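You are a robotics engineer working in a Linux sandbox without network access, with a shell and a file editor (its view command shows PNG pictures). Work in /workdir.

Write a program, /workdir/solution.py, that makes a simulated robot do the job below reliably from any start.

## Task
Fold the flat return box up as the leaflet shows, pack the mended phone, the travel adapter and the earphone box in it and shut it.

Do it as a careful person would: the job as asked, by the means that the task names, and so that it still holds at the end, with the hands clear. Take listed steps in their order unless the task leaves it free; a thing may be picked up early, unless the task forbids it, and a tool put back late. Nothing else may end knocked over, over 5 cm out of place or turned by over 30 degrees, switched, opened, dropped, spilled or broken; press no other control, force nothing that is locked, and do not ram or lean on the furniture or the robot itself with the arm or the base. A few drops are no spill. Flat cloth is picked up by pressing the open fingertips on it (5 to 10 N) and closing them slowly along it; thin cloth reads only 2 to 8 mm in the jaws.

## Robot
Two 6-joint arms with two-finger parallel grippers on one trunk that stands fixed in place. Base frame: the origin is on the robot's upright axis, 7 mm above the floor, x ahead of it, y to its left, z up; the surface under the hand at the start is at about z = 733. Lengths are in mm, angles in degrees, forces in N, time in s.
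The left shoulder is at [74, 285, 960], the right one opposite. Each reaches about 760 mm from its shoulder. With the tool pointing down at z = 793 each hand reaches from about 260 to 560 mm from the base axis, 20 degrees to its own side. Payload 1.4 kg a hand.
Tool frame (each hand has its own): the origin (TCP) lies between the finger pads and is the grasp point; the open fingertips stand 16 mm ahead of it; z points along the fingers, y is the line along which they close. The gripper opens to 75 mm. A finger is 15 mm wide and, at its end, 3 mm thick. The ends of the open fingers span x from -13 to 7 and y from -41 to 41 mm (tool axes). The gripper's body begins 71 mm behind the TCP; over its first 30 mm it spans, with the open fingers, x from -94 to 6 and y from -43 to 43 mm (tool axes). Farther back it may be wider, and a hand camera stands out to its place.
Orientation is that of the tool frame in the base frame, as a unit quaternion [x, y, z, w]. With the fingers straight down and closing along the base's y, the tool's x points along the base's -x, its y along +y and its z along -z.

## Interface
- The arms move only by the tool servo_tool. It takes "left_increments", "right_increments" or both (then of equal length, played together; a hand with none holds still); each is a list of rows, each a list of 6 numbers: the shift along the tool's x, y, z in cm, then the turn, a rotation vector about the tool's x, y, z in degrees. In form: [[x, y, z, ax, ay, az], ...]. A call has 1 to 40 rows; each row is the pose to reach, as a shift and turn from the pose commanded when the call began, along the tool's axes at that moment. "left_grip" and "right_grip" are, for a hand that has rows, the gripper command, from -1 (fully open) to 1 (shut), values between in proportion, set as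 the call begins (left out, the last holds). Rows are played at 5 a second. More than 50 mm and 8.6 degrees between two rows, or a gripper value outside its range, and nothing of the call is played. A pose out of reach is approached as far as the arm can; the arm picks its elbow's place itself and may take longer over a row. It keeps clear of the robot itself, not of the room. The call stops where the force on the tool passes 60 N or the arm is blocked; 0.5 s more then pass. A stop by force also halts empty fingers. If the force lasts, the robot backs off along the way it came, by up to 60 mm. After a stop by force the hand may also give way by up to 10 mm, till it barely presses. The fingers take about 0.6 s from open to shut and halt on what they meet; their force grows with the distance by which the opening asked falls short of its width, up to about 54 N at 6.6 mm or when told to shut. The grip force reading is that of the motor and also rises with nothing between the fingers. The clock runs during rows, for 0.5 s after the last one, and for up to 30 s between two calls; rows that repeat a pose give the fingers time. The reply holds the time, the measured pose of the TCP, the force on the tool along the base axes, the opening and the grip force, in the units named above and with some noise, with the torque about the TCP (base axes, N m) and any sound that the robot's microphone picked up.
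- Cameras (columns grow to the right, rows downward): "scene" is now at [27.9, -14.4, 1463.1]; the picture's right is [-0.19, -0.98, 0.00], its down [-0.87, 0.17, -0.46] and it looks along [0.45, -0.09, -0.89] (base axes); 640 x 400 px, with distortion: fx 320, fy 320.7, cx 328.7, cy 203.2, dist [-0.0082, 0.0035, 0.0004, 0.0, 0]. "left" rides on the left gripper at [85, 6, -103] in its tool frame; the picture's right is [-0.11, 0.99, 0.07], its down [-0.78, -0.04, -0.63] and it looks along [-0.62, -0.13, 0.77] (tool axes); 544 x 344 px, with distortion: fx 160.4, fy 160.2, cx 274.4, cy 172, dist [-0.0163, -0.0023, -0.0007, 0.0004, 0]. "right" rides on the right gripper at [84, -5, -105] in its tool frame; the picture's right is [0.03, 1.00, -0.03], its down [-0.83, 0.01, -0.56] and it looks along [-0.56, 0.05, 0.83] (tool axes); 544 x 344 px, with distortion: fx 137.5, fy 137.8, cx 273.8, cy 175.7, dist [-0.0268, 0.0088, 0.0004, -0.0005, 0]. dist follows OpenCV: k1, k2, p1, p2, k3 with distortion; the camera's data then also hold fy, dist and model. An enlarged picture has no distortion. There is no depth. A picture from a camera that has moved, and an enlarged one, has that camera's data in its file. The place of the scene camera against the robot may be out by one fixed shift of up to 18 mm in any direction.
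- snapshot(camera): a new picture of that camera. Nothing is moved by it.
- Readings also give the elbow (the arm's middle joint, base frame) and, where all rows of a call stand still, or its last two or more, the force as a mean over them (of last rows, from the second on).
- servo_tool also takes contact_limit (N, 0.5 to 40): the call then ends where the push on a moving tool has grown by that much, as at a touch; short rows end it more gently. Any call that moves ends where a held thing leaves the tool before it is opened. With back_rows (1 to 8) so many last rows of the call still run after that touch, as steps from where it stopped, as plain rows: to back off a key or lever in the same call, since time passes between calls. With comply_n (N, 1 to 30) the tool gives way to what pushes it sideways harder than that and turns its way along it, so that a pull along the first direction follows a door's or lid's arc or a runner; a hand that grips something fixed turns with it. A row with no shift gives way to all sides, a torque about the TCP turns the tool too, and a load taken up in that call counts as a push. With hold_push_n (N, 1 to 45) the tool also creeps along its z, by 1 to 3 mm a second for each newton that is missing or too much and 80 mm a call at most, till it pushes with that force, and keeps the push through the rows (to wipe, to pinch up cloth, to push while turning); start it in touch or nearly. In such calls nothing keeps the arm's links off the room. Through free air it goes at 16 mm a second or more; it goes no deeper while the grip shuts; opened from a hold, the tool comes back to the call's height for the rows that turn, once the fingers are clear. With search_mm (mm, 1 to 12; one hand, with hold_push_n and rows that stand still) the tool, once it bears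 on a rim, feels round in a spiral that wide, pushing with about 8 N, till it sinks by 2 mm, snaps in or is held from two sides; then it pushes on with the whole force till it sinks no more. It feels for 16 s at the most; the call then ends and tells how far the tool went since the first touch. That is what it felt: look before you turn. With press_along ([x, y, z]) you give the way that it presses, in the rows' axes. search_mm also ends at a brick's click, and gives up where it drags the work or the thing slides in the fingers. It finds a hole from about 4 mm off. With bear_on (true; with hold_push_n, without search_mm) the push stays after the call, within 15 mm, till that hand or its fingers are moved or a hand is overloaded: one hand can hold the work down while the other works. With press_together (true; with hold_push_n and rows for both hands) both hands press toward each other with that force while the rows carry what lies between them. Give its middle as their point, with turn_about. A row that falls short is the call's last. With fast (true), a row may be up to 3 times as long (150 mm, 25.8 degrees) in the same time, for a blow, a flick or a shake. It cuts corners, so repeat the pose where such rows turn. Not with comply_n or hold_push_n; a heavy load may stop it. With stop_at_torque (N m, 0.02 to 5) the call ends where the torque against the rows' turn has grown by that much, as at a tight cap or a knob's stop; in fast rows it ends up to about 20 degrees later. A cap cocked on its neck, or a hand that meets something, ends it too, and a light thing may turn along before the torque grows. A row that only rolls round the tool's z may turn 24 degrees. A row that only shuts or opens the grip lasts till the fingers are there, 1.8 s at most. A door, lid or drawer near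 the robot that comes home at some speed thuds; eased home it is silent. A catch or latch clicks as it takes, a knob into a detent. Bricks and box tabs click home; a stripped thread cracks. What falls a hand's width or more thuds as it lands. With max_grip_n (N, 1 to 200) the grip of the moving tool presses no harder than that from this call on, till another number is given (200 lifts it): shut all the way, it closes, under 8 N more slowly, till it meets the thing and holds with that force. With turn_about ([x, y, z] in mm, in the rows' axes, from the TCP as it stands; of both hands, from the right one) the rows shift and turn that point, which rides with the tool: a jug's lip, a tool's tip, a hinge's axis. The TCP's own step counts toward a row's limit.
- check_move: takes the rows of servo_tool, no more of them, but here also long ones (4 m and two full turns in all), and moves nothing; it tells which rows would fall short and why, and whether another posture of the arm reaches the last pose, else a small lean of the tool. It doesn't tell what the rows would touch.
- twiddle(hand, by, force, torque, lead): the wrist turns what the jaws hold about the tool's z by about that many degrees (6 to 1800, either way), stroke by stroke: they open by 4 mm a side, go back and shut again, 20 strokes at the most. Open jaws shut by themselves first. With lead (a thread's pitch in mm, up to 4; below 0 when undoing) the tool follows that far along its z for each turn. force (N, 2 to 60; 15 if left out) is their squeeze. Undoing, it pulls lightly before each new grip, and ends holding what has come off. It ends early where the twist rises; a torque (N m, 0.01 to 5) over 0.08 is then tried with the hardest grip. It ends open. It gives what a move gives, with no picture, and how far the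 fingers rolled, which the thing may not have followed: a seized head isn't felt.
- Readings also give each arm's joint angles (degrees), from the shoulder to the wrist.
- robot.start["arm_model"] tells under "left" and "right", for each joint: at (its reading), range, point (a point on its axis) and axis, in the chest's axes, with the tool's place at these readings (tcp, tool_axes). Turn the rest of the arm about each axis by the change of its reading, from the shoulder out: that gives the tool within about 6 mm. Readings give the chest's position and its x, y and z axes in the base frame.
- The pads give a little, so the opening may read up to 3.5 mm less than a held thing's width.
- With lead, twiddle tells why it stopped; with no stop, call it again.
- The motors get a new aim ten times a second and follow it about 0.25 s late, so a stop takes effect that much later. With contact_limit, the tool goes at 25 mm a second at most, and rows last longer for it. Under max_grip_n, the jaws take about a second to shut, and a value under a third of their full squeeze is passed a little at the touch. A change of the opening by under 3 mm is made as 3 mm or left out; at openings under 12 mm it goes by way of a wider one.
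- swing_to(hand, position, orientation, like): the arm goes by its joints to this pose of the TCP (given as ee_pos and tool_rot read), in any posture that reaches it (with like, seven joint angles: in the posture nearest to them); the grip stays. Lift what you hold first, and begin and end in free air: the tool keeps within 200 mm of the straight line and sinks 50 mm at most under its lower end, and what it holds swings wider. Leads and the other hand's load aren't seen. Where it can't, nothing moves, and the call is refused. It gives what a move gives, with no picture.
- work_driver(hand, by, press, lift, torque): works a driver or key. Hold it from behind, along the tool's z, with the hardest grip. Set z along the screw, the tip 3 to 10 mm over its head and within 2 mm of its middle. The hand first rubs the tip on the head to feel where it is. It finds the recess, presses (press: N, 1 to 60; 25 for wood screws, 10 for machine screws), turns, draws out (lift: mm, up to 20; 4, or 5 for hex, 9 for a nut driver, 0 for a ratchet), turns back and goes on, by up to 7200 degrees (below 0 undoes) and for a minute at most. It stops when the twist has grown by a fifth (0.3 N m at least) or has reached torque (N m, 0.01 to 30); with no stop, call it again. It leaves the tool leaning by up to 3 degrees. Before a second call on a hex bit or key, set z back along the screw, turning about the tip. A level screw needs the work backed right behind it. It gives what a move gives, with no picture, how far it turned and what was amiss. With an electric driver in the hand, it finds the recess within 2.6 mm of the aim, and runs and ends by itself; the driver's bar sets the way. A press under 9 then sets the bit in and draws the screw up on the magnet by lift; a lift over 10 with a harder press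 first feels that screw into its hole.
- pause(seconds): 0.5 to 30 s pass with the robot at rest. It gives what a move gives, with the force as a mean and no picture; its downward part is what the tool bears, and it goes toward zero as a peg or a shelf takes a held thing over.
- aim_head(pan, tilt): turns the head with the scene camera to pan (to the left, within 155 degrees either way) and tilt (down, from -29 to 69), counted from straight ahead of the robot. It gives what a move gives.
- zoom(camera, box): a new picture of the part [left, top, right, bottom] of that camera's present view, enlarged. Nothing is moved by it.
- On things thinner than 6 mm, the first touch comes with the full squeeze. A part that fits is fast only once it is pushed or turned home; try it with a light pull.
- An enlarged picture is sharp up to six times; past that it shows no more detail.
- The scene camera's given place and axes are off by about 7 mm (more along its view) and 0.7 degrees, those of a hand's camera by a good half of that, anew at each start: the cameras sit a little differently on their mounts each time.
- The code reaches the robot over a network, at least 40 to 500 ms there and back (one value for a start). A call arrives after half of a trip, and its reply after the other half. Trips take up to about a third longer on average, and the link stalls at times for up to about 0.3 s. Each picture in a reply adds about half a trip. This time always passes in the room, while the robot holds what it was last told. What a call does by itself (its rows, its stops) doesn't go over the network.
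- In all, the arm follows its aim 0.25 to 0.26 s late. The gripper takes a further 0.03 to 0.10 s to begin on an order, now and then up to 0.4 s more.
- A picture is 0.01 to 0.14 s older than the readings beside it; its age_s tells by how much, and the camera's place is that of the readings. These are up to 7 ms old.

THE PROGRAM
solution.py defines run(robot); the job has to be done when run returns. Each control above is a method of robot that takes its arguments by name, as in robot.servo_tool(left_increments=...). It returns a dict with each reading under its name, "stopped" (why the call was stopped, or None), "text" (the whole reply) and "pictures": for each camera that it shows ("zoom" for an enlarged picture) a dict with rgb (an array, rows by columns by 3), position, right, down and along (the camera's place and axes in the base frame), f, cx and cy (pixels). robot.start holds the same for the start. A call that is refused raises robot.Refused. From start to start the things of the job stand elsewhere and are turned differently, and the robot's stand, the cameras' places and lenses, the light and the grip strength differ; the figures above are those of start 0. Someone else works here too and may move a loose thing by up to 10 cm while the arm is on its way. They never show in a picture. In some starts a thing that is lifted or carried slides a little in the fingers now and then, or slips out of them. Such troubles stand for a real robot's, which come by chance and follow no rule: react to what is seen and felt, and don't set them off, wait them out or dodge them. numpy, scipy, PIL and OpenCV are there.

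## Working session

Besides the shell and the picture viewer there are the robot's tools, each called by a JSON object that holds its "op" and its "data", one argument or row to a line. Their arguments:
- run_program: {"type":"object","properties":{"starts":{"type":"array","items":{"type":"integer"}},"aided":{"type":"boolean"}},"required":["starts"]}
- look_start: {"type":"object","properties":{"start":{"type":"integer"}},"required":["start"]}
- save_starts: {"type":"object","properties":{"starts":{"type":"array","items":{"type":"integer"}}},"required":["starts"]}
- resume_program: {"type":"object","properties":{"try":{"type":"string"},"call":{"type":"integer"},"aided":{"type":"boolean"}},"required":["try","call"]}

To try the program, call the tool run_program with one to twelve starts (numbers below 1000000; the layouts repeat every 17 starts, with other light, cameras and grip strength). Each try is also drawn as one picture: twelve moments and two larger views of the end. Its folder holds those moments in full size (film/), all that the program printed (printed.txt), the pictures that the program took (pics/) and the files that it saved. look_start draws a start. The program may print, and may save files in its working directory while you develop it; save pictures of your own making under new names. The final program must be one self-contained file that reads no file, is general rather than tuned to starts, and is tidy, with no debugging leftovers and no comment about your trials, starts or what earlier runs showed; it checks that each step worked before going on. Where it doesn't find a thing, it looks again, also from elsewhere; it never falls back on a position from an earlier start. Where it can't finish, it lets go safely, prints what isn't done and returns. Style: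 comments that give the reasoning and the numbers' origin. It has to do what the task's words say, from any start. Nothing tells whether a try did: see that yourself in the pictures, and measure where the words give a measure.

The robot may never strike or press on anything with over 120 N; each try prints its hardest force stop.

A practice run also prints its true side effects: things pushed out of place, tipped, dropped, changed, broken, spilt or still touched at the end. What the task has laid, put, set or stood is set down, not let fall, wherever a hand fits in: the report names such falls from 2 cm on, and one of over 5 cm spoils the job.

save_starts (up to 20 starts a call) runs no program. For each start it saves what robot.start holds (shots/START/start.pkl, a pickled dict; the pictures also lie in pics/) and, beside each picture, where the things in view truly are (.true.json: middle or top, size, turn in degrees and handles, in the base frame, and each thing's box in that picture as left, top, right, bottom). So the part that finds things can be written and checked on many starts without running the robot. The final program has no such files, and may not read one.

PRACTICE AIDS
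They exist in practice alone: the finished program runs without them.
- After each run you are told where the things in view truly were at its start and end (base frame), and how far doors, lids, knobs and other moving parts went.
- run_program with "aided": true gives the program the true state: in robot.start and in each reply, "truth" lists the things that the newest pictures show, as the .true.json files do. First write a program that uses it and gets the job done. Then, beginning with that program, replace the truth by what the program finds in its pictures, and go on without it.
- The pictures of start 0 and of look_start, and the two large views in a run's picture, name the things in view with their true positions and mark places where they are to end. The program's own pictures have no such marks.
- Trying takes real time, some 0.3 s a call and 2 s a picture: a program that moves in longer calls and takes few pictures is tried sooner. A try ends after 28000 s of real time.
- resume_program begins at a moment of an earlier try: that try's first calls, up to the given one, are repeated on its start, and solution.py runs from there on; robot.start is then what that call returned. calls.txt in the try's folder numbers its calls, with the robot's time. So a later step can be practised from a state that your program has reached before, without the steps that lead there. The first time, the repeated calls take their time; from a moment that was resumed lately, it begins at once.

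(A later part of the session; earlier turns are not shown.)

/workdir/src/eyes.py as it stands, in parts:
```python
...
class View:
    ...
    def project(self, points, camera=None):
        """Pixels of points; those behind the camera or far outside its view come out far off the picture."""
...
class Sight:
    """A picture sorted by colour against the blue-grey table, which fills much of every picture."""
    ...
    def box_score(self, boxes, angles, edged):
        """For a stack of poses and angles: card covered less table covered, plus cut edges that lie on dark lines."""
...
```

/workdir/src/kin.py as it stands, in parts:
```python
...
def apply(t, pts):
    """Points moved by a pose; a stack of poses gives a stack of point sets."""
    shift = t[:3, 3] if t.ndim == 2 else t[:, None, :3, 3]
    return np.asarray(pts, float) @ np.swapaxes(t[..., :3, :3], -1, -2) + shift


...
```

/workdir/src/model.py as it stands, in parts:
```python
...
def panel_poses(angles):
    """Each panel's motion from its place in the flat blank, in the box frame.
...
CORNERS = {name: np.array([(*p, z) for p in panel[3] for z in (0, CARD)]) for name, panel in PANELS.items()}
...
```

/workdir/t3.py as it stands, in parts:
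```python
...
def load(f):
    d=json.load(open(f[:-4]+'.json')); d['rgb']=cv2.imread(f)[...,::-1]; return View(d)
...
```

```bash
cd /workdir && sed -n '/def box_score/,/def find_item/p;/^def search/,/^def fit_box/p' src/eyes.py | grep -v '^$'; cat > lk.py <<'E'
"""re-run looks offline: looks(run) yields (record, sights)"""
from t3 import *
def looks(run):
    P=[(f,load(f)) for f in sorted(glob.glob(run+'/pics/*.png'))]; i=0
    for r in pickle.load(open(run+'/looks.pkl','rb')):
        S=[]
        for k,(given,pose_) in enumerate(r['views']):
            c=[j for j,(f,v) in enumerate(P) if np.abs(v.given-given).max()<1e-3 and (j>=i if k==0 else j<i)]
            if not c: c=[min(range(len(P)),key=lambda j:np.abs((P[j][1].given-given)*[100,100,100,1]).max()+99*(j<i if k==0 else j>=i))]
            j=c[0] if k==0 else c[-1]; f,v=P[j]; v.pose=pose_; name=f[:-4].split('_')[-1]
            if k==0: i=j+1
            S.append(Sight(v,*r['pal']['scene' if name=='zoom' else name]))
        yield r,S
def draw(s,box,angles,col,im=None,names=None):
    im=np.ascontiguousarray(np.uint8(s.view.rgb[...,::-1])) if im is None else im
    for n,t in panel_poses(angles).items():
        if names is None or n in names: cv2.polylines(im,[np.int32(s.view.project(apply(box@t,CORNERS[n][1::2])))],True,col,1)
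    return im
if __name__=='__main__':
    for r,S in looks(sys.argv[1]):
        if r['n']==int(sys.argv[2]):
            ims=[draw(s,r['box'],r['angles'],(0,0,255),names=r['folds'] or None) for s in S]
            cv2.imwrite('pics/a.png',np.hstack([cv2.resize(m,None,fx=344/m.shape[0],fy=344/m.shape[0],interpolation=cv2.INTER_AREA) for m in ims]))
            for n in sys.argv[3:]:
                for s in S: print([round(float(s.box_score(r['box'],{**r['angles'],n:a},list(r['folds']))),2) for a in range(-15,106,15)])
E
python3 lk.py runs/067_start21 168 "right front ear"
```

```text
def search(score, guess, bounds, rounds=45):
    """Maximise a score of many parameter sets at once; where it is indifferent, stay near the guess."""
    guess, bounds = np.array(guess, float), np.array(bounds, float)
    span = bounds[:, 1] - bounds[:, 0]
    def cost(p):
        return 60 * (((p.T - guess) / span) ** 2).sum(1) - score(p)
    start = np.clip(guess, bounds[:, 0] + 0.01, bounds[:, 1] - 0.01)
    best = differential_evolution(cost, bounds, x0=start, popsize=10, maxiter=rounds, tol=0, mutation=(0.4, 0.9), recombination=0.8,
                                  seed=0, polish=False, vectorized=True, updating="deferred")
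    return best.x, -best.fun
def grid(xs, ys):
    return np.stack([*np.meshgrid(xs, ys, indexing="ij"), np.zeros((len(xs), len(ys)))], -1)
CELL = 4.0
PLAN = grid(np.arange(120, 940, CELL), np.arange(-600, 601, CELL))       # the table as seen from above
AROUND = grid(*[np.arange(-340, 341, CELL)] * 2)
def depth_in(yaw, x0, x1, half_width):
    """How deep each cell around the origin lies within a turned rectangle (below 0: outside)."""
    x, y, _ = np.moveaxis(AROUND @ rot(EZ, yaw), -1, 0)
    return np.minimum(np.minimum(x - x0, x1 - x), half_width - np.abs(y))
def summed(image, kernel):
    return cv2.filter2D(np.float32(image), -1, np.float32(kernel), borderType=cv2.BORDER_CONSTANT)
def palette(view, z):
    """The table's tone in this camera, and how much warmer the card is: the bluest parts ahead are table."""
    pixels = view.project(grid(np.arange(340, 720, CELL), np.arange(-450, 450, CELL)) + z * EZ)
    tones = sample(tone_of(view.rgb), pixels)[view.inside(pixels)]
    table = np.median(tones[tones[:, 0] < np.percentile(tones[:, 0], 50)], 0)
    warmth = tones[:, 0] - table[0]
    return table, np.median(np.r_[0.6, warmth[(warmth > 0.42) & (warmth < 1.1)]])
def box_solids(view, box, angles):
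    return [view.project(apply(box @ t, CORNERS[name])) for name, t in panel_poses(angles).items()]
class Sight:
    """A picture sorted by colour against the blue-grey table, which fills much of every picture."""
    def __init__(self, view, table, card):
        self.view = view
        tone = tone_of(view.rgb)
        near = (np.abs(tone - table) < (0.11, 0.06, 0.4)).all(-1)
        warmth, green, light = np.moveaxis(np.float32(tone - (np.median(tone[near], 0) if near.mean() > 0.05 else table)), -1, 0)
        self.tone = np.dstack([warmth, green, light])  # DEV
        # Grey things (arms, floor, adapter) are about 0.22 warmer than the table, the card about 0.6.
        self.table = ramp(np.abs(warmth), 0.16, 0.09) * ramp(np.abs(green), 0.1, 0.05) * ramp(light, -0.6, -0.4) * ramp(light, 0.3, 0.18)
        self.card = ramp(warmth / card, 0.5, 0.7) * ramp(warmth / card, 2.1, 1.8)
        hue = green / np.maximum(warmth, 0.1)         # red -0.3, orange 0 to 0.2, yellow 0.35
        self.colour = {"blue": ramp(warmth, -0.09, -0.18),
                       "orange": ramp(warmth / card, 1.6, 1.9) * ramp(np.abs(hue - 0.06), 0.27, 0.19),
                       "white": ramp(light, 0.08, 0.2) * (1 - self.card) * ramp(np.abs(warmth - 0.25), 0.25, 0.15)}
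        # What is neither card nor table may hide the card, so it hardly counts against it.
        self.evidence = np.float32(1.05 * self.card - 0.95 * self.table - 0.05)
        # The open flutes make a cut edge a dark line.
        lines = cv2.morphologyEx(light, cv2.MORPH_BLACKHAT, disc(5))
        self.flutes = cv2.GaussianBlur(np.float32(ramp(lines, 0.05, 0.45) * cv2.dilate(self.card, disc(3))), (0, 0), 1.5)
    def from_above(self, image, z):
        pixels = self.view.project(PLAN + z * EZ)
        return sample(np.float32(image), pixels) * self.view.inside(pixels)
    def box_score(self, boxes, angles, edged):
    def box_score(self, boxes, angles, edged):
        """For a stack of poses and angles: card covered less table covered, plus cut edges that lie on dark lines."""
        """For a stack of poses and angles: card covered less table covered, plus cut edges that lie on dark lines."""
        view, poses = self.view, panel_poses(angles)
        view, poses = self.view, panel_poses(angles)
        total = np.array([masked_sum(self.evidence, silhouette(self.card.shape, c)) for c in zip(*box_solids(view, boxes, angles))])
        total = np.array([masked_sum(self.evidence, silhouette(self.card.shape, c)) for c in zip(*box_solids(view, boxes, angles))])
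        for name in [n for n in edged if len(CUT_EDGES.get(n, ()))]:
        for name in [n for n in edged if len(CUT_EDGES.get(n, ()))]:
            t, edge = boxes @ poses[name], CUT_EDGES[name]
            t, edge = boxes @ poses[name], CUT_EDGES[name]
            points = apply(t, edge[:, :3])
            points = apply(t, edge[:, :3])
            to_eye = view.pose[:3, 3] - points
            to_eye = view.pose[:3, 3] - points
            facing = (edge[:, 3:] @ np.swapaxes(t[:, :3, :3], 1, 2) * to_eye).sum(-1) / np.linalg.norm(to_eye, axis=-1)
            facing = (edge[:, 3:] @ np.swapaxes(t[:, :3, :3], 1, 2) * to_eye).sum(-1) / np.linalg.norm(to_eye, axis=-1)
            pixels = view.project(points)
            pixels = view.project(points)
            total += 30 * (sample(self.flutes, pixels) * view.inside(pixels) * ramp(facing, 0.2, 0.7)).sum(1)
            total += 30 * (sample(self.flutes, pixels) * view.inside(pixels) * ramp(facing, 0.2, 0.7)).sum(1)
        return total
        return total
    def box_mask(self, box, angles):
    def box_mask(self, box, angles):
        return silhouette(self.card.shape, box_solids(self.view, box, angles))
        return silhouette(self.card.shape, box_solids(self.view, box, angles))
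    def misfit(self, box, angles):
    def misfit(self, box, angles):
        """The share of the outline that has table just inside it or card just outside."""
        """The share of the outline that has table just inside it or card just outside."""
        mask = self.box_mask(box, angles)
        mask = self.box_mask(box, angles)
        inner = cv2.erode(mask, disc(3)) - cv2.erode(mask, disc(6))
        inner = cv2.erode(mask, disc(3)) - cv2.erode(mask, disc(6))
        outer = cv2.dilate(mask, disc(6)) - cv2.dilate(mask, disc(3))
        outer = cv2.dilate(mask, disc(6)) - cv2.dilate(mask, disc(3))
        wrong = masked_sum(self.table, inner) + masked_sum(self.card, outer)
        wrong = masked_sum(self.table, inner) + masked_sum(self.card, outer)
        return (wrong + 20) / (wrong + masked_sum(self.card, inner) + 20)
        return (wrong + 20) / (wrong + masked_sum(self.card, inner) + 20)
    def find_item(self, item, z, where):
    def find_item(self, item, z, where):
        """The best match (score up to 2, pose) for an item that lies at height z on the cells `where` of the plan."""
        length, width, height = item.size
        own = self.colour[item.colour]
        foreign = np.maximum((1 - self.table) * (1 - self.card), own)
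        maps = [self.from_above(m, z + height / 2) for m in (1 - foreign, own)]
        matches = []
        for yaw in range(0, 180, 12):
            depth = depth_in(yaw, -length / 2, length / 2, width / 2)[60:-60, 60:-60]
            inside, ring = depth > 0, (depth < -14) & (depth > -28)
            # An item fills its rectangle, lies free all round (unlike the labels and cases of the
            # chargers' row) and shows its colour on a good part of it.
            score = summed(maps[0], ring / ring.sum() - inside / inside.sum()) + np.minimum(summed(maps[1], inside / inside.sum()) / item.share, 1)
            cell = np.unravel_index((score * where).argmax(), score.shape)
            matches.append((score[cell] * where[cell], *PLAN[cell][:2], yaw))
        match, *guess = max(matches)
        corners = np.array([(x, y, h) for x in (-length / 2, length / 2) for y in (-width / 2, width / 2) for h in (0, height)])
        evidence = np.float32(own + foreign - 1)
        def fit(p):
            solids = self.view.project(apply(flat_pose(p[0], p[1], z, p[2]), corners * p[3][:, None, None]))
            return 3 * np.array([masked_sum(evidence, silhouette(own.shape, [s])) for s in solids])
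        p, _ = search(fit, guess + [1], [(g - 20, g + 20) for g in guess] + [(0.85, 1.15)], 30)
        return match, flat_pose(p[0], p[1], z, p[2])
def fit_box(sights, box, angles, ranges, shift, turn):Traceback (most recent call last):
  File "/workdir/lk.py", line 25, in <module>
    for s in S: print([round(float(s.box_score(r['box'],{**r['angles'],n:a},list(r['folds']))),2) for a in range(-15,106,15)])
                                   ~~~~~~~~~~~^^^^^^^^^^^^^^^^^^^^^^^^^^^^^^^^^^^^^^^^^^^^^^^
  File "<string>", line 368, in box_score
  File "<string>", line 286, in silhouette
cv2.error: OpenCV(4.12.0) /io/opencv/modules/imgproc/src/convhull.cpp:143: error: (-215:Assertion failed) total >= 0 && (depth == CV_32F || depth == CV_32S) in function 'convexHull'
```

View /workdir/pics/a.png

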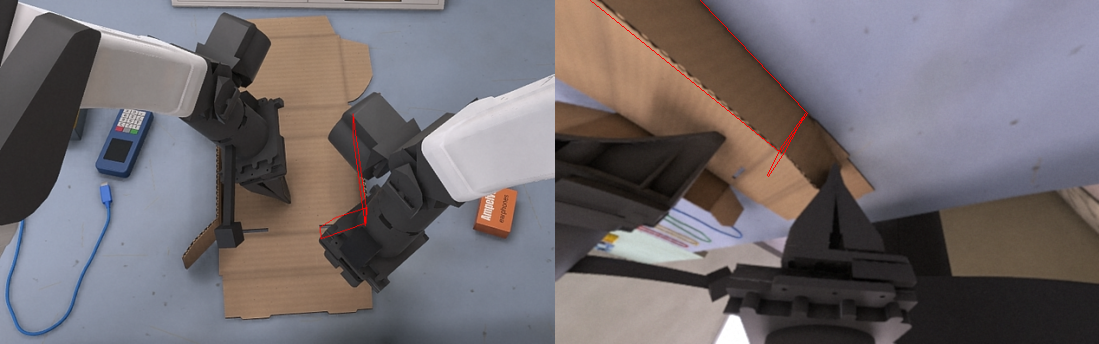

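```bash
cd /workdir; ls; wc -l src/*.py; cat b.sh mk.sh sh.sh; cat src/job.py
```

```text
__pycache__
an1.py
b.sh
cal1.py
cal2.py
cal3.py
cal4.py
cal5.py
dry.py
ed.py
exp
geo.py
lay.py
lg.py
lk.py
mk.sh
mont.py
off.py
old
ortho.py
pics
reach.py
runs
scan.py
sh.sh
shots
solution.py
src
start0
stops.py
t.py
t1.py
t2.py
t3.py
t4.py
tr.py
  284 src/arm.py
   77 src/dev.py
  265 src/eyes.py
  522 src/job.py
  130 src/kin.py
   86 src/model.py
   31 src/table.py
  246 src/worker.py
 1641 total
#!/bin/bash
# b.sh settings [ck] : apply /tmp/e.py if present, then build; a failure leaves an empty program
cd /workdir; ( if [ -f /tmp/e.py ]; then PYTHONPATH=. python3 /tmp/e.py && mv /tmp/e.py /tmp/e_done.py; fi ) && ./mk.sh "$@" && echo built || echo "def run(robot): raise SystemError" > solution.py
#!/bin/bash
# mk.sh "python settings" [checkpoint]
cd /workdir
(cd src; cat kin.py model.py eyes.py table.py arm.py worker.py job.py dev.py; cd ..; echo "$1"; [ -n "$2" ] && cat $2) > /workdir/solution.py
python3 -m py_compile /workdir/solution.py
#!/bin/bash
# sh.sh [regex of tags to hide] : notes of the latest run
cd /workdir; n=$(ls runs|tail -1|cut -c1-3)
for d in runs/${n}_*; do echo $d; grep -vE "^[0-9]+  (park *$|look 0.0[0-9] [-0-9,]* *$|${1:-zzz})" $d/notes.txt | cut -c1-160; done


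# ---------------------------------------------------------------- the job
# How far ahead the box stands (mm), and which of its points must be over the table. The hands work between the
# shoulder plate (x = 230) and the end of their reach (630), so the box comes nearer for the work on its lid.
FOR_SIDES, FOR_FRONT, FOR_LID, FOR_SHUTTING = (430, -40), (430, -205), (325, 30), (420, -100)
# Where the other hand pins the card meanwhile (x, y, heading, leans), clear of the working hand and the raised panels.
PIN_FOR_SIDES, PIN_FOR_FRONT, PIN_ON_LID = (-22, 32, 180, -7, 20), (18, 22, 125, 5, 26), (180, 30, 125, -10, 28)
MATCH = 1.5          # of 2: an item that lies free scores above this
GRASP_HEIGHT = 8.0   # mm: the fingertips stay above the cables that lie beside the phone
RAISED = 15.0        # mm: a fingertip gets under an edge that stands so high


class Job(Worker):
    """The steps. Each returns whether a look confirmed it, and may be called again."""

    attempt = 0

    def square_up(self):
        """Lay the blank square to the robot, and calibrate the arms there."""
        self.find_blank()
        to = self.table.station(*FOR_SIDES, 0 if self.facing > 0 else 180)
        if not self.is_at(to, 15, 15, 7):
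            self.calibrate(SURVEY_POSES[:3])
            for _ in range(4):
                if not self.is_at(to, 12, 12, 5):
                    self.shove(to)
            self.find_blank()
        self.calibrate(SURVEY_POSES)
        return self.is_at(to, 25, 25, 10)

    def side_up(self, arm):
        name = self.side_of(arm)
        self.hold(self.rig.other(arm), *PIN_FOR_SIDES)
        if self.rise(name) < RAISED:
            self.pry(arm, (-15, arm.sign * 140.6), (0, -arm.sign), arm.name + " side", 16, 5, (180, 0, 0))
        # A crease keeps 0.57 of a bend that lasts 4 s. Past 140 degrees the ears have to give way, which takes 15 N.
        self.fold_up(arm, self.angles[name], 21 + 3 * min(self.attempt, 2), 4)
        ears = {name.replace("side", end + " ear"): (-60, -35, 10) for end in ("front", "back")}
        return self.look(arm, {name: (0, 90, 110), **ears})[name] > 85 - self.attempt

    def ear_in(self, arm, end):
        side, name = arm.name + " side", f"{arm.name} {end} ear"
        self.bring(*FOR_SIDES)
        self.hold(self.rig.other(arm), *PIN_FOR_SIDES)
        self.fold_ear(arm, end)
        if end == "back":
            self.right_side(arm)
        return self.look(arm, {side: (55, self.angles[side], 105), name: (-50, 85, 105)})[name] > 70 - 3 * self.attempt

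    def front_up(self):
        arm, holder = self.rig.arms
        walls = {name: (50, self.angles[name], 95) for name in FOLDS if "side" in name or "front ear" in name}
        self.bring(*FOR_FRONT)
        self.hold(holder, *PIN_FOR_FRONT)
        if self.rise("inner") < RAISED:
            self.pry(arm, (-176, 54), (1, 0), "front", 11, 3, (86, 0, 20), bites=2)
            self.look(arm, {"front": (0, 15, 50), "top": (0, 15, 50)})
        if self.rise("inner") >= RAISED:
            self.roll_front(arm)
            self.park(arm, holder)
            self.look(None, {**walls, "front": (0, 90, 95), "top": (0, 81, 95), "inner": (0, 98, 100)})
        # Unless the tabs are in their slots, the wall springs half way back.
        return self.angles["front"] > 78 and self.rise("inner") < 60

    def back_up(self):
        arm, holder = self.rig.arms
        self.bring(*FOR_LID)
        self.hold(holder, *PIN_ON_LID)
        self.fold_back(arm)
        return self.look(arm, {"rock": (0, 44, 70)})["rock"] > 33

    def wing_in(self, arm):
        name = arm.name + " wing"
        self.hold(self.rig.other(arm), *PIN_ON_LID)
        if self.rise(name) < RAISED:
            self.pry(arm, (182, arm.sign * 127.7), (0, -arm.sign), name, 15, 5.5, (180, -10, 0))
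        self.fold_up(arm, self.angles[name], 6, 3, 195, 87.2, 41, -12)
        return self.look(arm, {name: (0, 86, 105)})[name] > 72

    def flap_in(self):
        arm, holder = self.rig.arms
        self.hold(holder, *PIN_ON_LID)
        if self.rise("flap") < RAISED:
            self.pry(arm, (293.5, 58), (-1, 0), "flap", 14, 5, (90, -3, 30), bites=2)
            self.look(arm, {"flap": (0, 25, 60)})
        if self.rise("flap") >= RAISED:
            self.fold_flap(arm)
            self.look(arm, {"flap": (0, 53, 90)})
        return self.angles["flap"] > 42

    def look_at_lid(self):
        """The left hand's camera sees the open lid in profile."""
        arm = self.rig.left
        self.travel({arm: self.at(attitude(100, 0, 25), (60, 150, 110))}, height=110, grip=0)
        return self.look(arm, {"rock": (0, 0, 60), "back": (0, 42, 95), "lid": (-15, self.angles["lid"], 100), "flap": (20, 53, 100)})

    def stand_tray(self):
        arm, other = self.rig.arms
        self.release()
        self.park(other)
        self.right_tray(arm)
        self.angles.update(back=self.angles["back"] + self.angles["rock"], rock=0.0)
        self.let_up(arm, (0, 0, 70))
        self.look(arm, {"back": (0, 42, 95)})
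        self.bring(*FOR_SHUTTING)
        angles = self.look_at_lid()
        return angles["rock"] < 8 and angles["back"] > 25

    def pry(self, arm, edge, inward, crease, push, lift, turn, bites=1):
        """Raise a flat panel: a fingertip presses against its cut edge and takes it up by friction.

        A slippery finger loses it at about 30 degrees, which leaves it 8 mm open: enough for a leaning finger to get
        under. Where the hand can't lean, a first short bite leaves the edge some millimetres up, so that in the second
        it lies on the finger's flank and cannot roll off the tip.
        """
        rig, holder, push = self.rig, self.rig.other(arm), push + min(2 * self.attempt, 4)
        edge, inward = np.array([*edge, 0.0]), np.array([*inward, 0.0])
        axes = rot(np.cross(inward, EZ), 2.5) @ attitude(*turn, arm.sign)
        brace = HOLD * self.along((0, -0.15 * holder.sign, -1)) - self.along(0.6 * push * inward)
        self.travel({arm: self.at(axes, edge - 9 * inward + 25 * EZ)}, height=65, grip=0)
        for bite in range(1, bites + 1):
            rig.move({arm: self.at(axes, edge - 9 * inward - 2 * EZ)}, speed=40, dwell=1)
            rig.move({arm: shifted(arm.stay(), self.along(2 * inward - EZ)), holder: holder.goal},
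                     push={arm: self.along(4 * inward - 8 * EZ), holder: brace})
            # The fingertips may stick on the table; opening them brings one to the edge all the same.
            rig.move({arm: arm.goal}, grip={arm: 14}, dwell=4)
            self.say("open", arm)  # DEV
            rig.move({arm: shifted(arm.stay(), self.along(inward))}, push={arm: self.along(push * inward - 7 * EZ)}, dwell=1)
            self.say("bear", arm)  # DEV
            start, (_, point, axis, _) = self.tip(arm), PANELS[crease]
            for angles in ((0.5, 2, 3.5 if crease == "front" else 6), range(9, 50, 5))[:1 + (bite == bites)]:
                path, forces = [], []
                for angle in angles:
                    fold = turn_about(axis, (*point, 0), angle)
                    path.append(self.at(axes, start + apply(fold, edge) - edge))
                    fade = np.interp(angle, (6, 20, 55), (1, 0.9 if bite == 1 else 0.6, 0.4))
                    forces.append(self.along(fold[:3, :3] @ (fade * push * inward + lift * min(1.0, 0.1 + angle / 22) * EZ)))
                if FINE:  # DEV
                    for p, f in zip(path[:-1], forces): rig.move({arm: p}, push={arm: f}, speed=40); self.say("fine", arm)  # DEV
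                    path, forces = path[-1:], forces[-1:]  # DEV
                rig.move({arm: path}, push={arm: forces}, speed=40)
                self.say("lift", arm)  # DEV
                if angle > 9 or (self.tip(arm) - start) @ inward > 20:          # done, or slipped off
                    self.let_up(arm, fold[:3, :3] @ (-22 * inward - 4 * EZ))
                    self.say("let go", arm)  # DEV
                    return
            rig.move({arm: arm.stay()}, push={arm: NO_PUSH})
            rig.move({arm: shifted(arm.goal, self.along(-4 * inward))}, grip={arm: 0}, dwell=3)
            self.say("bitten", arm)  # DEV

    def fold_ear(self, arm, end):
        s, e = arm.sign, -1 if end == "front" else 1
        side, name = arm.name + " side", f"{arm.name} {end} ear"
        path, forces = [], []
        for angle in (-45, -10, 22, 45, 68, 90) + ((116, 141) if end == "front" else (105, 117)):
            part = np.clip(angle / 90, 0, 1)
            axes = attitude(50, 0, 22 - 12 * part, s) if e < 0 else attitude(180 - 45 * part, -20, 25 - 10 * part, s)
            panel = panel_poses({side: min(self.angles[side], 92) - 3 * part, name: angle})[name]
            path.append(self.at(axes, apply(panel, (e * 106, s * 120, np.interp(angle, (-45, 30), (-34, -5))))))
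            forces.append(self.along(panel[:3, 2] * 2.0 * (angle > 0)))
        self.travel({arm: path[0]}, height=80)
        self.rig.move({arm: path[1:]}, push={arm: forces[1:]}, speed=70, dwell=1)
        self.say("ear", arm)  # DEV
        self.rig.take(self.rig.robot.pause(seconds=5))
        self.rig.move({arm: path[-3:1:-1]}, push={arm: NO_PUSH}, speed=90)
        self.say("ear free", arm)  # DEV

    def right_side(self, arm):
        """The ears have pulled the side outward, which lifts their ends above the front wall: push it upright again."""
        path = [self.at(attitude(180, 0, 30, arm.sign), (0, arm.sign * y, 27)) for y in (135, 93, 135)]
        self.travel({arm: path[0]}, height=75)
        self.rig.move({arm: path[1]}, push={arm: self.along((0, -4 * arm.sign, 0))}, speed=50, dwell=10)
        self.say("upright", arm)  # DEV
        self.rig.move({arm: path[2]}, push={arm: NO_PUSH}, speed=40)

    def roll_front(self, arm):
        rig, s = self.rig, arm.sign
        y = s * 55

        def place(x, z, width, lean=0.0):
            # The finger on the box's inner side does the pushing.
            return self.at(attitude(90, lean, 25, s), (x, y, z), (0, s * width / 2, 16))
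        self.travel({arm: place(-190, 6, 0, -5)}, height=self.rise("inner") + 25, grip=0)
        path = [(-172, 4, -10), (-155, 28, -16), (-128, 52, -20), (-100, 70, -20)]
        rig.move({arm: [place(x, z, 0, lean) for x, z, lean in path]}, push={arm: self.along((3, 0, 0))}, speed=60)
        self.say("front up", arm)  # DEV
        for x, z, width, lean, force in ((-85, 82, 30, -20, (2, 0, 0)), (-68, 86, 64, -20, (3, 0, 0)), (-50, 86, 64, -18, (3, 0, -1)),
                                         (-36, 76, 64, -16, (3, 0, -4)), (-29, 62, 64, -14, (3, 0, -6)), (-29, 47, 58, -10, (3, 0, -9)),
                                         (-34, 35, 45, -6, (3, 0, -10)), (-43, 25, 32, -3, (4, 0, -10)), (-54, 20, 21, 0, (4, 0, -8)),
                                         (-64, 18, 9, 0, (4, 0, -8))):
            rig.move({arm: place(x, z, width, lean)}, push={arm: self.along(force)}, grip={arm: width}, speed=45)
            self.say("roll", arm)  # DEV
        presser = rig.other(arm)
        rig.move({arm: arm.stay()}, push={arm: -7 * EZ})
        self.let_up(presser)
        axes = attitude(180, 0, 20, -s)
        self.travel({presser: self.at(axes, (-67, -s * 50, 68))}, height=80)
        self.say("above", presser)  # DEV
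        rig.move({presser: self.at(axes, (-67, -s * 50, 52))}, speed=35)
        for force in (10, 20, 30, 42):
            rig.move({presser: presser.goal}, push={presser: -force * EZ}, dwell=1)
            self.say("press", presser)  # DEV
        self.let_up(presser)
        self.say("pressed", presser)  # DEV
        rig.move({arm: arm.stay()}, push={arm: NO_PUSH})
        rig.move({arm: arm.goal}, grip={arm: 40}, dwell=2)
        self.let_up(arm, (0, 0, 115 - self.tip(arm)[2]))
        self.say("off", arm)  # DEV

    def fold_flap(self, arm):
        s = arm.sign

        def place(angle, radius=40.0):
            return self.at(attitude(110, -6, 30, s), rot(-EY, angle) @ (radius, 0, 0) + (260.5, s * 55, -9.5))
        self.travel({arm: place(18, 54)}, height=55, grip=0)
        steps = [(22, 0, 0), (30, 4, 3), (45, 3, 4), (70, 1, 4), (100, 0, 4)]
        self.rig.move({arm: [place(a) for a, _, _ in steps]},
                      push={arm: [self.along(rot(-EY, a) @ (-inward, 0, turning)) for a, inward, turning in steps]}, speed=45)
        self.say("flap", arm)  # DEV
        self.rig.move({arm: [place(70), place(40, 55)]}, push={arm: NO_PUSH}, speed=70)
        self.say("flap free", arm)  # DEV

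    def on_flap(self, arm, back, lid, flap, overlap, away=0.0):
        """The pose with the fingers reaching so far over the flap's end, on its outer side."""
        s, slope = arm.sign, back + lid + flap
        panel = panel_poses({"back": back, "lid": lid, "flap": flap})["flap"]
        axes = attitude(95, np.interp(back + lid, (10, 55, 145, 170), (-4, -16, -16, -30)), np.interp(back + lid, (20, 70, 120, 150), (30, 42, 42, 30)), s)
        # The flank bears on the edge at first; once the flap leans forward, the tip bears on its face.
        flank = self.at(axes, apply(panel, (293.5, s * 15, 0)) + away * EX, (0, -s * (2.5 + 0.27 * overlap), 16 - overlap))
        tip = self.at(axes, apply(panel, (293.5 - overlap, s * 5, -4 - away)))
        return blend(flank, tip, np.clip((slope - 115) / 20, 0, 1))

    def swing_lid(self, arm, angles, overlap):
        """Hook over the flap's end and draw the lid through these pairs of back wall and lid angles."""
        now, flap = (self.angles["back"], self.angles["lid"]), self.angles["flap"]
        target = self.on_flap(arm, *now, flap, overlap, 15)
        self.travel({arm: target}, height=apply(inv(self.box) @ target, TIP)[2] + overlap + 25, grip=0)
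        self.rig.move({arm: self.on_flap(arm, *now, flap, overlap, -4)}, push={arm: self.along((-2, 0, 0))}, speed=50, dwell=1)
< truncated lines 298-322 >
...l=1)
        self.look(stop, {"back": (50, 90, 100), "lid": (0, 31, 70), "flap": (40, 68, 100)})
        rig.move({stop: [self.at(axes, p) for p in ((110, -150, 75), (110, -40, 75))]})
        self.plant(stop, 94, 0)
        self.tuck(arm)
        self.let_up(stop, (12, -10, 80))
        self.say("stop off", arm)  # DEV
        self.press_home(stop)
        self.park(stop)
        self.travel({arm: self.at(attitude(110, -10, 35), (-30, 130, 60))}, height=90)
        angles = self.look(arm, {"back": (30, 88, 95), "lid": (20, 93, 100), "flap": (30, 86, 100)})
        return angles["back"] + angles["lid"] > 172

    def press_home(self, arm):
        rig, s = self.rig, arm.sign
        axes = attitude(90, 0, 35, s)
        rig.move({arm: [self.at(axes, (5, s * 16, z)) for z in (88, 64)]}, push={arm: [np.zeros(3), -7 * EZ]}, speed=50, dwell=1)
        self.say("on lid", arm)  # DEV
        self.let_up(rig.other(arm), (-25, -s * 20, 30))
        self.say("tuck off", arm)  # DEV
        for force in (12, 20, 26):
            rig.move({arm: self.at(axes, (5, s * 16, 53))}, push={arm: self.along((-2, 0, -force))}, speed=30, dwell=1)
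            self.say("down", arm)  # DEV
        rig.take(rig.robot.pause(seconds=15))
        self.say("press", arm)  # DEV
        self.let_up(arm, (0, 0, 90))
        self.say("free", arm)  # DEV

    def fold_back(self, arm):
        """Fold the back wall's crease with the lid pinned flat: the stiff tray is the lever."""
        s = arm.sign

        def place(angle, away=0.0):
            floor = panel_poses({"rock": angle})["floor"]
            return self.at(attitude(90, -8, 35, s), apply(floor, (-75 - away, s * 45, 36)))
        self.travel({arm: place(0, 14)}, height=75, grip=0)
        self.rig.move({arm: place(0, -1)}, push={arm: self.along((6, 0, 0))}, speed=35, dwell=1)
        self.say("at front", arm)  # DEV
        angles = np.arange(8, 89, 10)
        self.rig.move({arm: [place(a) for a in angles]}, push={arm: [self.along(rot(EY, a) @ (8, 0, 0)) for a in angles]}, speed=55)
        if DRY: self.angles.update(rock=88); self.rig.move({arm: arm.goal})  # DEV
        self.say("rock", arm)  # DEV
        self.rig.take(self.rig.robot.pause(seconds=10))
        self.rig.move({arm: [place(70), place(55)]}, push={arm: [self.along(rot(EY, a) @ (5, 0, -1)) for a in (70, 55)]}, speed=60)
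        if DRY: self.angles.update(rock=44)  # DEV
        self.let_up(arm, (-20, 0, 30))
        self.travel({arm: self.at(attitude(120, 0, 20, s), (40, s * 190, 140))})
        self.say("rocked", arm)  # DEV

    def right_tray(self, arm):
        """Press the tipped tray down on the table, which swings the lid up."""
        s, rock = arm.sign, self.angles["rock"]

        def place(angle, off=0.0):
            return self.at(attitude(100, 5 + angle / 4, 28, s), apply(panel_poses({"rock": angle})["floor"], (10, s * 5, CARD + off)))
        self.travel({arm: place(rock, 85)}, height=100, grip=0)
        self.rig.move({arm: [place(a) for a in np.linspace(rock, 0, 5)] + [place(0, -3)]}, speed=50)
        self.say("righted", arm)  # DEV

    def tuck(self, arm):
        """Bend the flap in while the lid comes down, so that it passes inside the front wall."""
        extra = {arm: NO_PUSH}
        for lid, flap in ((42, 68), (52, 70), (57, 82), (61, 98), (65, 112), (73, 112), (81, 104)):
            poses = panel_poses({"back": 90, "lid": lid, "flap": flap})
            levers = [apply(poses["flap"], (277.5, 0, 0)) - apply(poses[n], (*PANELS[n][1], 1.5)) for n in ("lid", "flap")]
            fx, fz = np.linalg.solve([[-r[2], r[0]] for r in levers], (220, 190 * np.clip((flap - 55) / 25, 0, 1)))
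            fx = min(fx, 7.0) * (flap > 75)
            push = self.along((fx, 0, max(fz, -2 - 0.4 * fx))) + extra[arm]
            self.rig.move({arm: self.on_flap(arm, 90, lid, flap, 16)}, push={arm: push}, speed=35, dwell=1)
            self.rig.insist([arm], extra)
            if DRY: self.angles.update(lid=lid, flap=flap)  # DEV
            self.say("tuck", arm)  # DEV
        self.rig.move({arm: arm.stay()}, push={arm: self.along((3, 0, -6))}, dwell=1)

    def packed(self, item, sight):
        """Whether the item lies in the tray, clear of the lid's wings and flap; also its pose, if it is in there."""
        inner = np.abs(apply(inv(self.box), PLAN)[..., :2]) < (HALF_X, HALF_Y)
        match, place = sight.find_item(item, self.box[2, 3] + CARD, inner.all(-1))
        self.spotted("in box", item, match, place)  # DEV
        if match < 1.15:
            return False, None
        x, y, _ = apply(inv(self.box) @ place, [(a * item.size[0] / 2, b * item.size[1] / 2, 0) for a in (-1, 1) for b in (-1, 1)]).T
        return -55 < x.min() and x.max() < 74 and np.abs(y).max() < 85, place

    def find(self, item):
        """Search the table for an item: in three enlarged pictures, and then from above with each hand."""
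        z, where = self.box[2, 3], self.table.top > 0
        sights = [self.zoom((500, y, z), 290) for y in (260, 0, -260)]
        match, place = max((s.find_item(item, z, where) for s in sights), key=lambda m: m[0])
        self.spotted("scene", item, match, place)  # DEV
        for arm in self.rig.arms:
            if match < MATCH:
                self.travel({arm: tip_at(attitude(180, -10, 0, arm.sign), (450, arm.sign * 230, z + 150))})
                match, place = self.hand_sight(arm).find_item(item, z, where)
                self.park(arm)
        if match < MATCH:
            raise Failed(f"the {item.name} is not to be seen")
        return place

    def choose_grasp(self, item, place):
        """The arm, the pose of its fingers across the item's width, and how far the hand leans toward its camera.

        About 15 degrees of that lean will keep the fingers' backs off the tray's side; more, or a roll, extends the reach.
        """
        def off_box(grasp):
            x, y, z = apply(inv(self.box) @ grasp, [(90, 0, -122), (-95, 40, -60), (-95, -40, -60), (0, 45, -60), (0, -45, -60)]).T
            return not np.any((np.abs(y) < 105) & (np.abs(x - 75) < 165) & (z < np.interp(x, (70, 190), (65, 180))))

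        arms = sorted(self.rig.arms, key=lambda arm: -arm.sign * place[1, 3])
        leans = sorted(product((0, 8, 15, 22, 29, 36), range(-24, 25, 6)), key=lambda a: abs(a[0] - 16) + 2 * abs(a[1]))
        for arm, (pitch, roll) in product(arms, leans):
            for turned in sorted((place, place @ flat_pose(0, 0, 0, 180)), key=lambda t: t[0, 0] - arm.sign * t[1, 0]):
                grasp = turned @ tip_at(rot(EX, roll) @ attitude(0, pitch), (-4, 0, GRASP_HEIGHT))
                q = arm.solve(grasp)
                if q is not None and q[2] > 42 and off_box(grasp) and all(self.can_reach(arm, shifted(grasp, h * EZ)) for h in (0, 70)):
                    return arm, grasp, pitch
        raise Failed(f"the {item.name} is out of reach")

    def pick(self, item, place):
        """Hover, look whether the item is still there, and take it."""
        for _ in range(4):
            arm, grasp, pitch = self.choose_grasp(item, place)
            self.travel({arm: shifted(grasp, 70 * EZ)}, height=0, grip=item.size[1] + 18)
            near = np.linalg.norm(PLAN[..., :2] - place[:2, 3], axis=-1) < 130
            match, seen = self.hand_sight(arm).find_item(item, place[2, 3], near)
            self.spotted("hand", item, match, seen)  # DEV
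            if match < 1.15:
                raise Failed(f"the {item.name} is no longer where it was seen")
            moved, place = gap(place, seen)[0], seen
            if moved < 15:
                break
        arm, grasp, pitch = self.choose_grasp(item, place)
        self.rig.move({arm: shifted(grasp, 22 * EZ)}, speed=60, dwell=1)
        self.rig.settle(arm, 2.5)
        self.rig.move({arm: grasp}, speed=35, dwell=1)
        self.rig.settle(arm)
        self.say("at item", arm)  # DEV
        self.rig.move({arm: arm.goal}, grip={arm: 0}, dwell=6, max_grip_n=item.squeeze)
        self.say("grip", arm)  # DEV
        return arm, pitch

    def pack(self, item, slot):
        self.park(*self.rig.arms)
        self.look()
        done, place = self.packed(item, self.zoom(self.box[:3, 3], 130)) if self.attempt else (False, None)
        if done:
            return True
        arm, pitch = self.pick(item, self.find(item) if place is None else place)
        target = self.box @ flat_pose(*slot, CARD, arm.sign * 90) @ tip_at(attitude(0, np.clip(pitch, 12, 22)), (-4, 0, GRASP_HEIGHT))
        self.rig.carrying = True
        try:
            for stage in (shifted(arm.goal, 20 * EZ), shifted(target, 65 * EZ)):
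                if abs(arm.width - item.size[1]) > 9:
                    raise Failed(f"the {item.name} is not in the fingers")
                self.travel({arm: stage}, height=apply(stage, TIP)[2] - self.box[2, 3])
                self.say("carry", arm)  # DEV
            self.rig.settle(arm)
            self.rig.move({arm: shifted(target, 10 * EZ)}, speed=50, dwell=1)
            self.rig.settle(arm, 2.5)
            self.say("low", arm)  # DEV
        finally:
            self.put_down(arm)
        self.park(arm)
        return self.packed(item, self.zoom(self.box[:3, 3], 130))[0]

    def put_down(self, arm):
        """Lower what the hand holds until something bears it, open a little and draw the fingers out."""
        self.rig.carrying = False
        if arm.width > 10:
            self.rig.move({arm: shifted(arm.goal, (GRASP_HEIGHT - 3 - self.tip(arm)[2]) * EZ)}, speed=35, dwell=1)
        self.say("down", arm)  # DEV
        self.rig.move({arm: arm.stay()}, grip={arm: arm.width + 7}, dwell=4, max_grip_n=200)
        self.let_up(arm, (0, 0, 80 - self.tip(arm)[2]))
        self.say("out", arm)  # DEV

    def steps(self):
        """In the leaflet's order."""
        left, right = self.rig.arms
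        ears = [(f"folding the {arm.name} {end} ear in", self.ear_in, arm, end) for arm in (right, left) for end in ("front", "back")]
        return [("laying the flat box square", self.square_up),
                ("folding the left side up", self.side_up, left),
                ("folding the right side up", self.side_up, right),
                *ears,
                ("rolling the front wall over", self.front_up),
                ("folding the back wall up", self.back_up),
                ("folding the left wing in", self.wing_in, left),
                ("folding the flap in", self.flap_in),
                ("folding the right wing in", self.wing_in, right),
                ("standing the box on its floor", self.stand_tray),
                ("packing the phone", self.pack, PHONE, (38, 8)),
                ("packing the travel adapter", self.pack, ADAPTER, (-19, 34)),
                ("packing the earphone box", self.pack, EARPHONES, (-19, -45)),
                ("shutting the lid", self.shut)]

    def persist(self, step, *details):
        """Try a step until a look confirms it. Returns what went wrong last, or None."""
        for self.attempt in range(6):
            try:
                if step(*details):
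                    return None
                trouble = "it did not hold"
            except (Failed, self.robot.Refused) as error:
                trouble = str(error)
                self.trouble()  # DEV
                with suppress(Failed, self.robot.Refused):
                    self.back_off()
            self.robot.note("AGAIN", step.__name__, trouble)  # DEV
            if self.attempt + 1 >= TRIES: break  # DEV
        return trouble

    def shove(self, to):
        """Move the blank between two fingertips at its side edges: from above, they may grip it less than the table does."""
        rig, arms = self.rig, self.rig.arms

        def beside(arm, x, y=155, z=0):
            return self.at(attitude(180, 0, 3, arm.sign), (x, arm.sign * y, z))

        def merit(x):
            return min(min(30, self.table.room(beside(arm, x)[:3, 3])) * self.can_reach(arm, beside(arm, x)) for arm in arms) - abs(x) / 20
        x, before = max(range(-80, 81, 20), key=merit), self.box
        self.travel({arm: beside(arm, x, z=40) for arm in arms}, height=40)
        self.look()
        if self.is_at(before, 8, 8, 4):
            rig.move({arm: beside(arm, x, z=-6) for arm in arms}, speed=45, dwell=1)
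            squeeze = {arm: np.array([0, -8.0 * arm.sign, -5.0]) for arm in arms}
            rig.move({arm: [arm.stay(), beside(arm, x, 143, self.tip(arm)[2])] for arm in arms},
                     push={arm: [-6 * EZ, self.along(squeeze[arm])] for arm in arms}, speed=25, dwell=1)
            self.say("squeeze", arms[0]); self.say("squeeze", arms[1])  # DEV
            motion = [blend(self.box, to, s) @ inv(self.box) for s in np.linspace(0.1, 1, 10)]
            rig.move({arm: [m @ arm.goal for m in motion] for arm in arms},
                     push={arm: [m[:3, :3] @ self.along(squeeze[arm]) for m in motion] for arm in arms}, speed=45, dwell=1)
            self.box = to
            rig.insist(arms, dict.fromkeys(arms, NO_PUSH), (1, 1, 0))
            self.say("shoved", arms[0]); self.say("shoved", arms[1])  # DEV
            rig.move({arm: [shifted(arm.stay(), self.along((0, y * arm.sign, z))) for y, z in ((0, 0), (8, 8), (12, 45))] for arm in arms},
                     push=dict.fromkeys(arms, NO_PUSH), speed=60)
            self.look()

    def fold_up(self, arm, rest, force, seconds, x=0.0, crease=HALF_Y, width=WALL, pitch=0):
        """Get the fingertips behind a side or wing that rests at an angle, and press it over to 155 degrees for a while."""
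        s = arm.sign

        def place(angle, radius=0.65):
            axes = attitude(180, pitch, np.clip(65 - 0.3 * angle, 20, 35), s)
            return self.at(axes, self.on_side(arm, angle, radius * width, 3, x, crease))
        self.travel({arm: place(6, 1.3)}, height=0 if s * self.tip(arm)[1] > crease + width else 60, grip=0)
        # Angle, part of the width, N toward the crease, N round it. The first two slide along the table.
        steps = [(2, 1.15, 0, -3), (3, 0.88, 3, -3), (25, 0.8, 2.5, 3.5), (45, 0.75, 1, 5), (70, 0.68, 0, 5),
                 (95, 0.65, 0, 5), (115, 0.68, 0.5, 6), (135, 0.72, 1, 7), (155, 0.72, 1.5, force)]
        forces = [self.along(rot(EX, s * a) @ (0, -s * inward, turning)) * (1 if rest < 20 else np.clip((a - rest) / 40, 0, 1))
                  for a, _, inward, turning in steps]
        self.rig.move({arm: [place(a, r) for a, r, _, _ in steps]}, push={arm: forces}, speed=45)
        self.say("up", arm)  # DEV
        self.rig.take(self.robot.pause(seconds=seconds))
        self.say("folded", arm)  # DEV
        if self.tip(arm)[2] < 5:
            raise Failed("the finger has slipped off the card")
        self.rig.move({arm: [place(120), place(85), place(50, 0.8), place(35, 1.35)]}, push={arm: NO_PUSH}, speed=70)
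        self.say("free", arm)  # DEV
```

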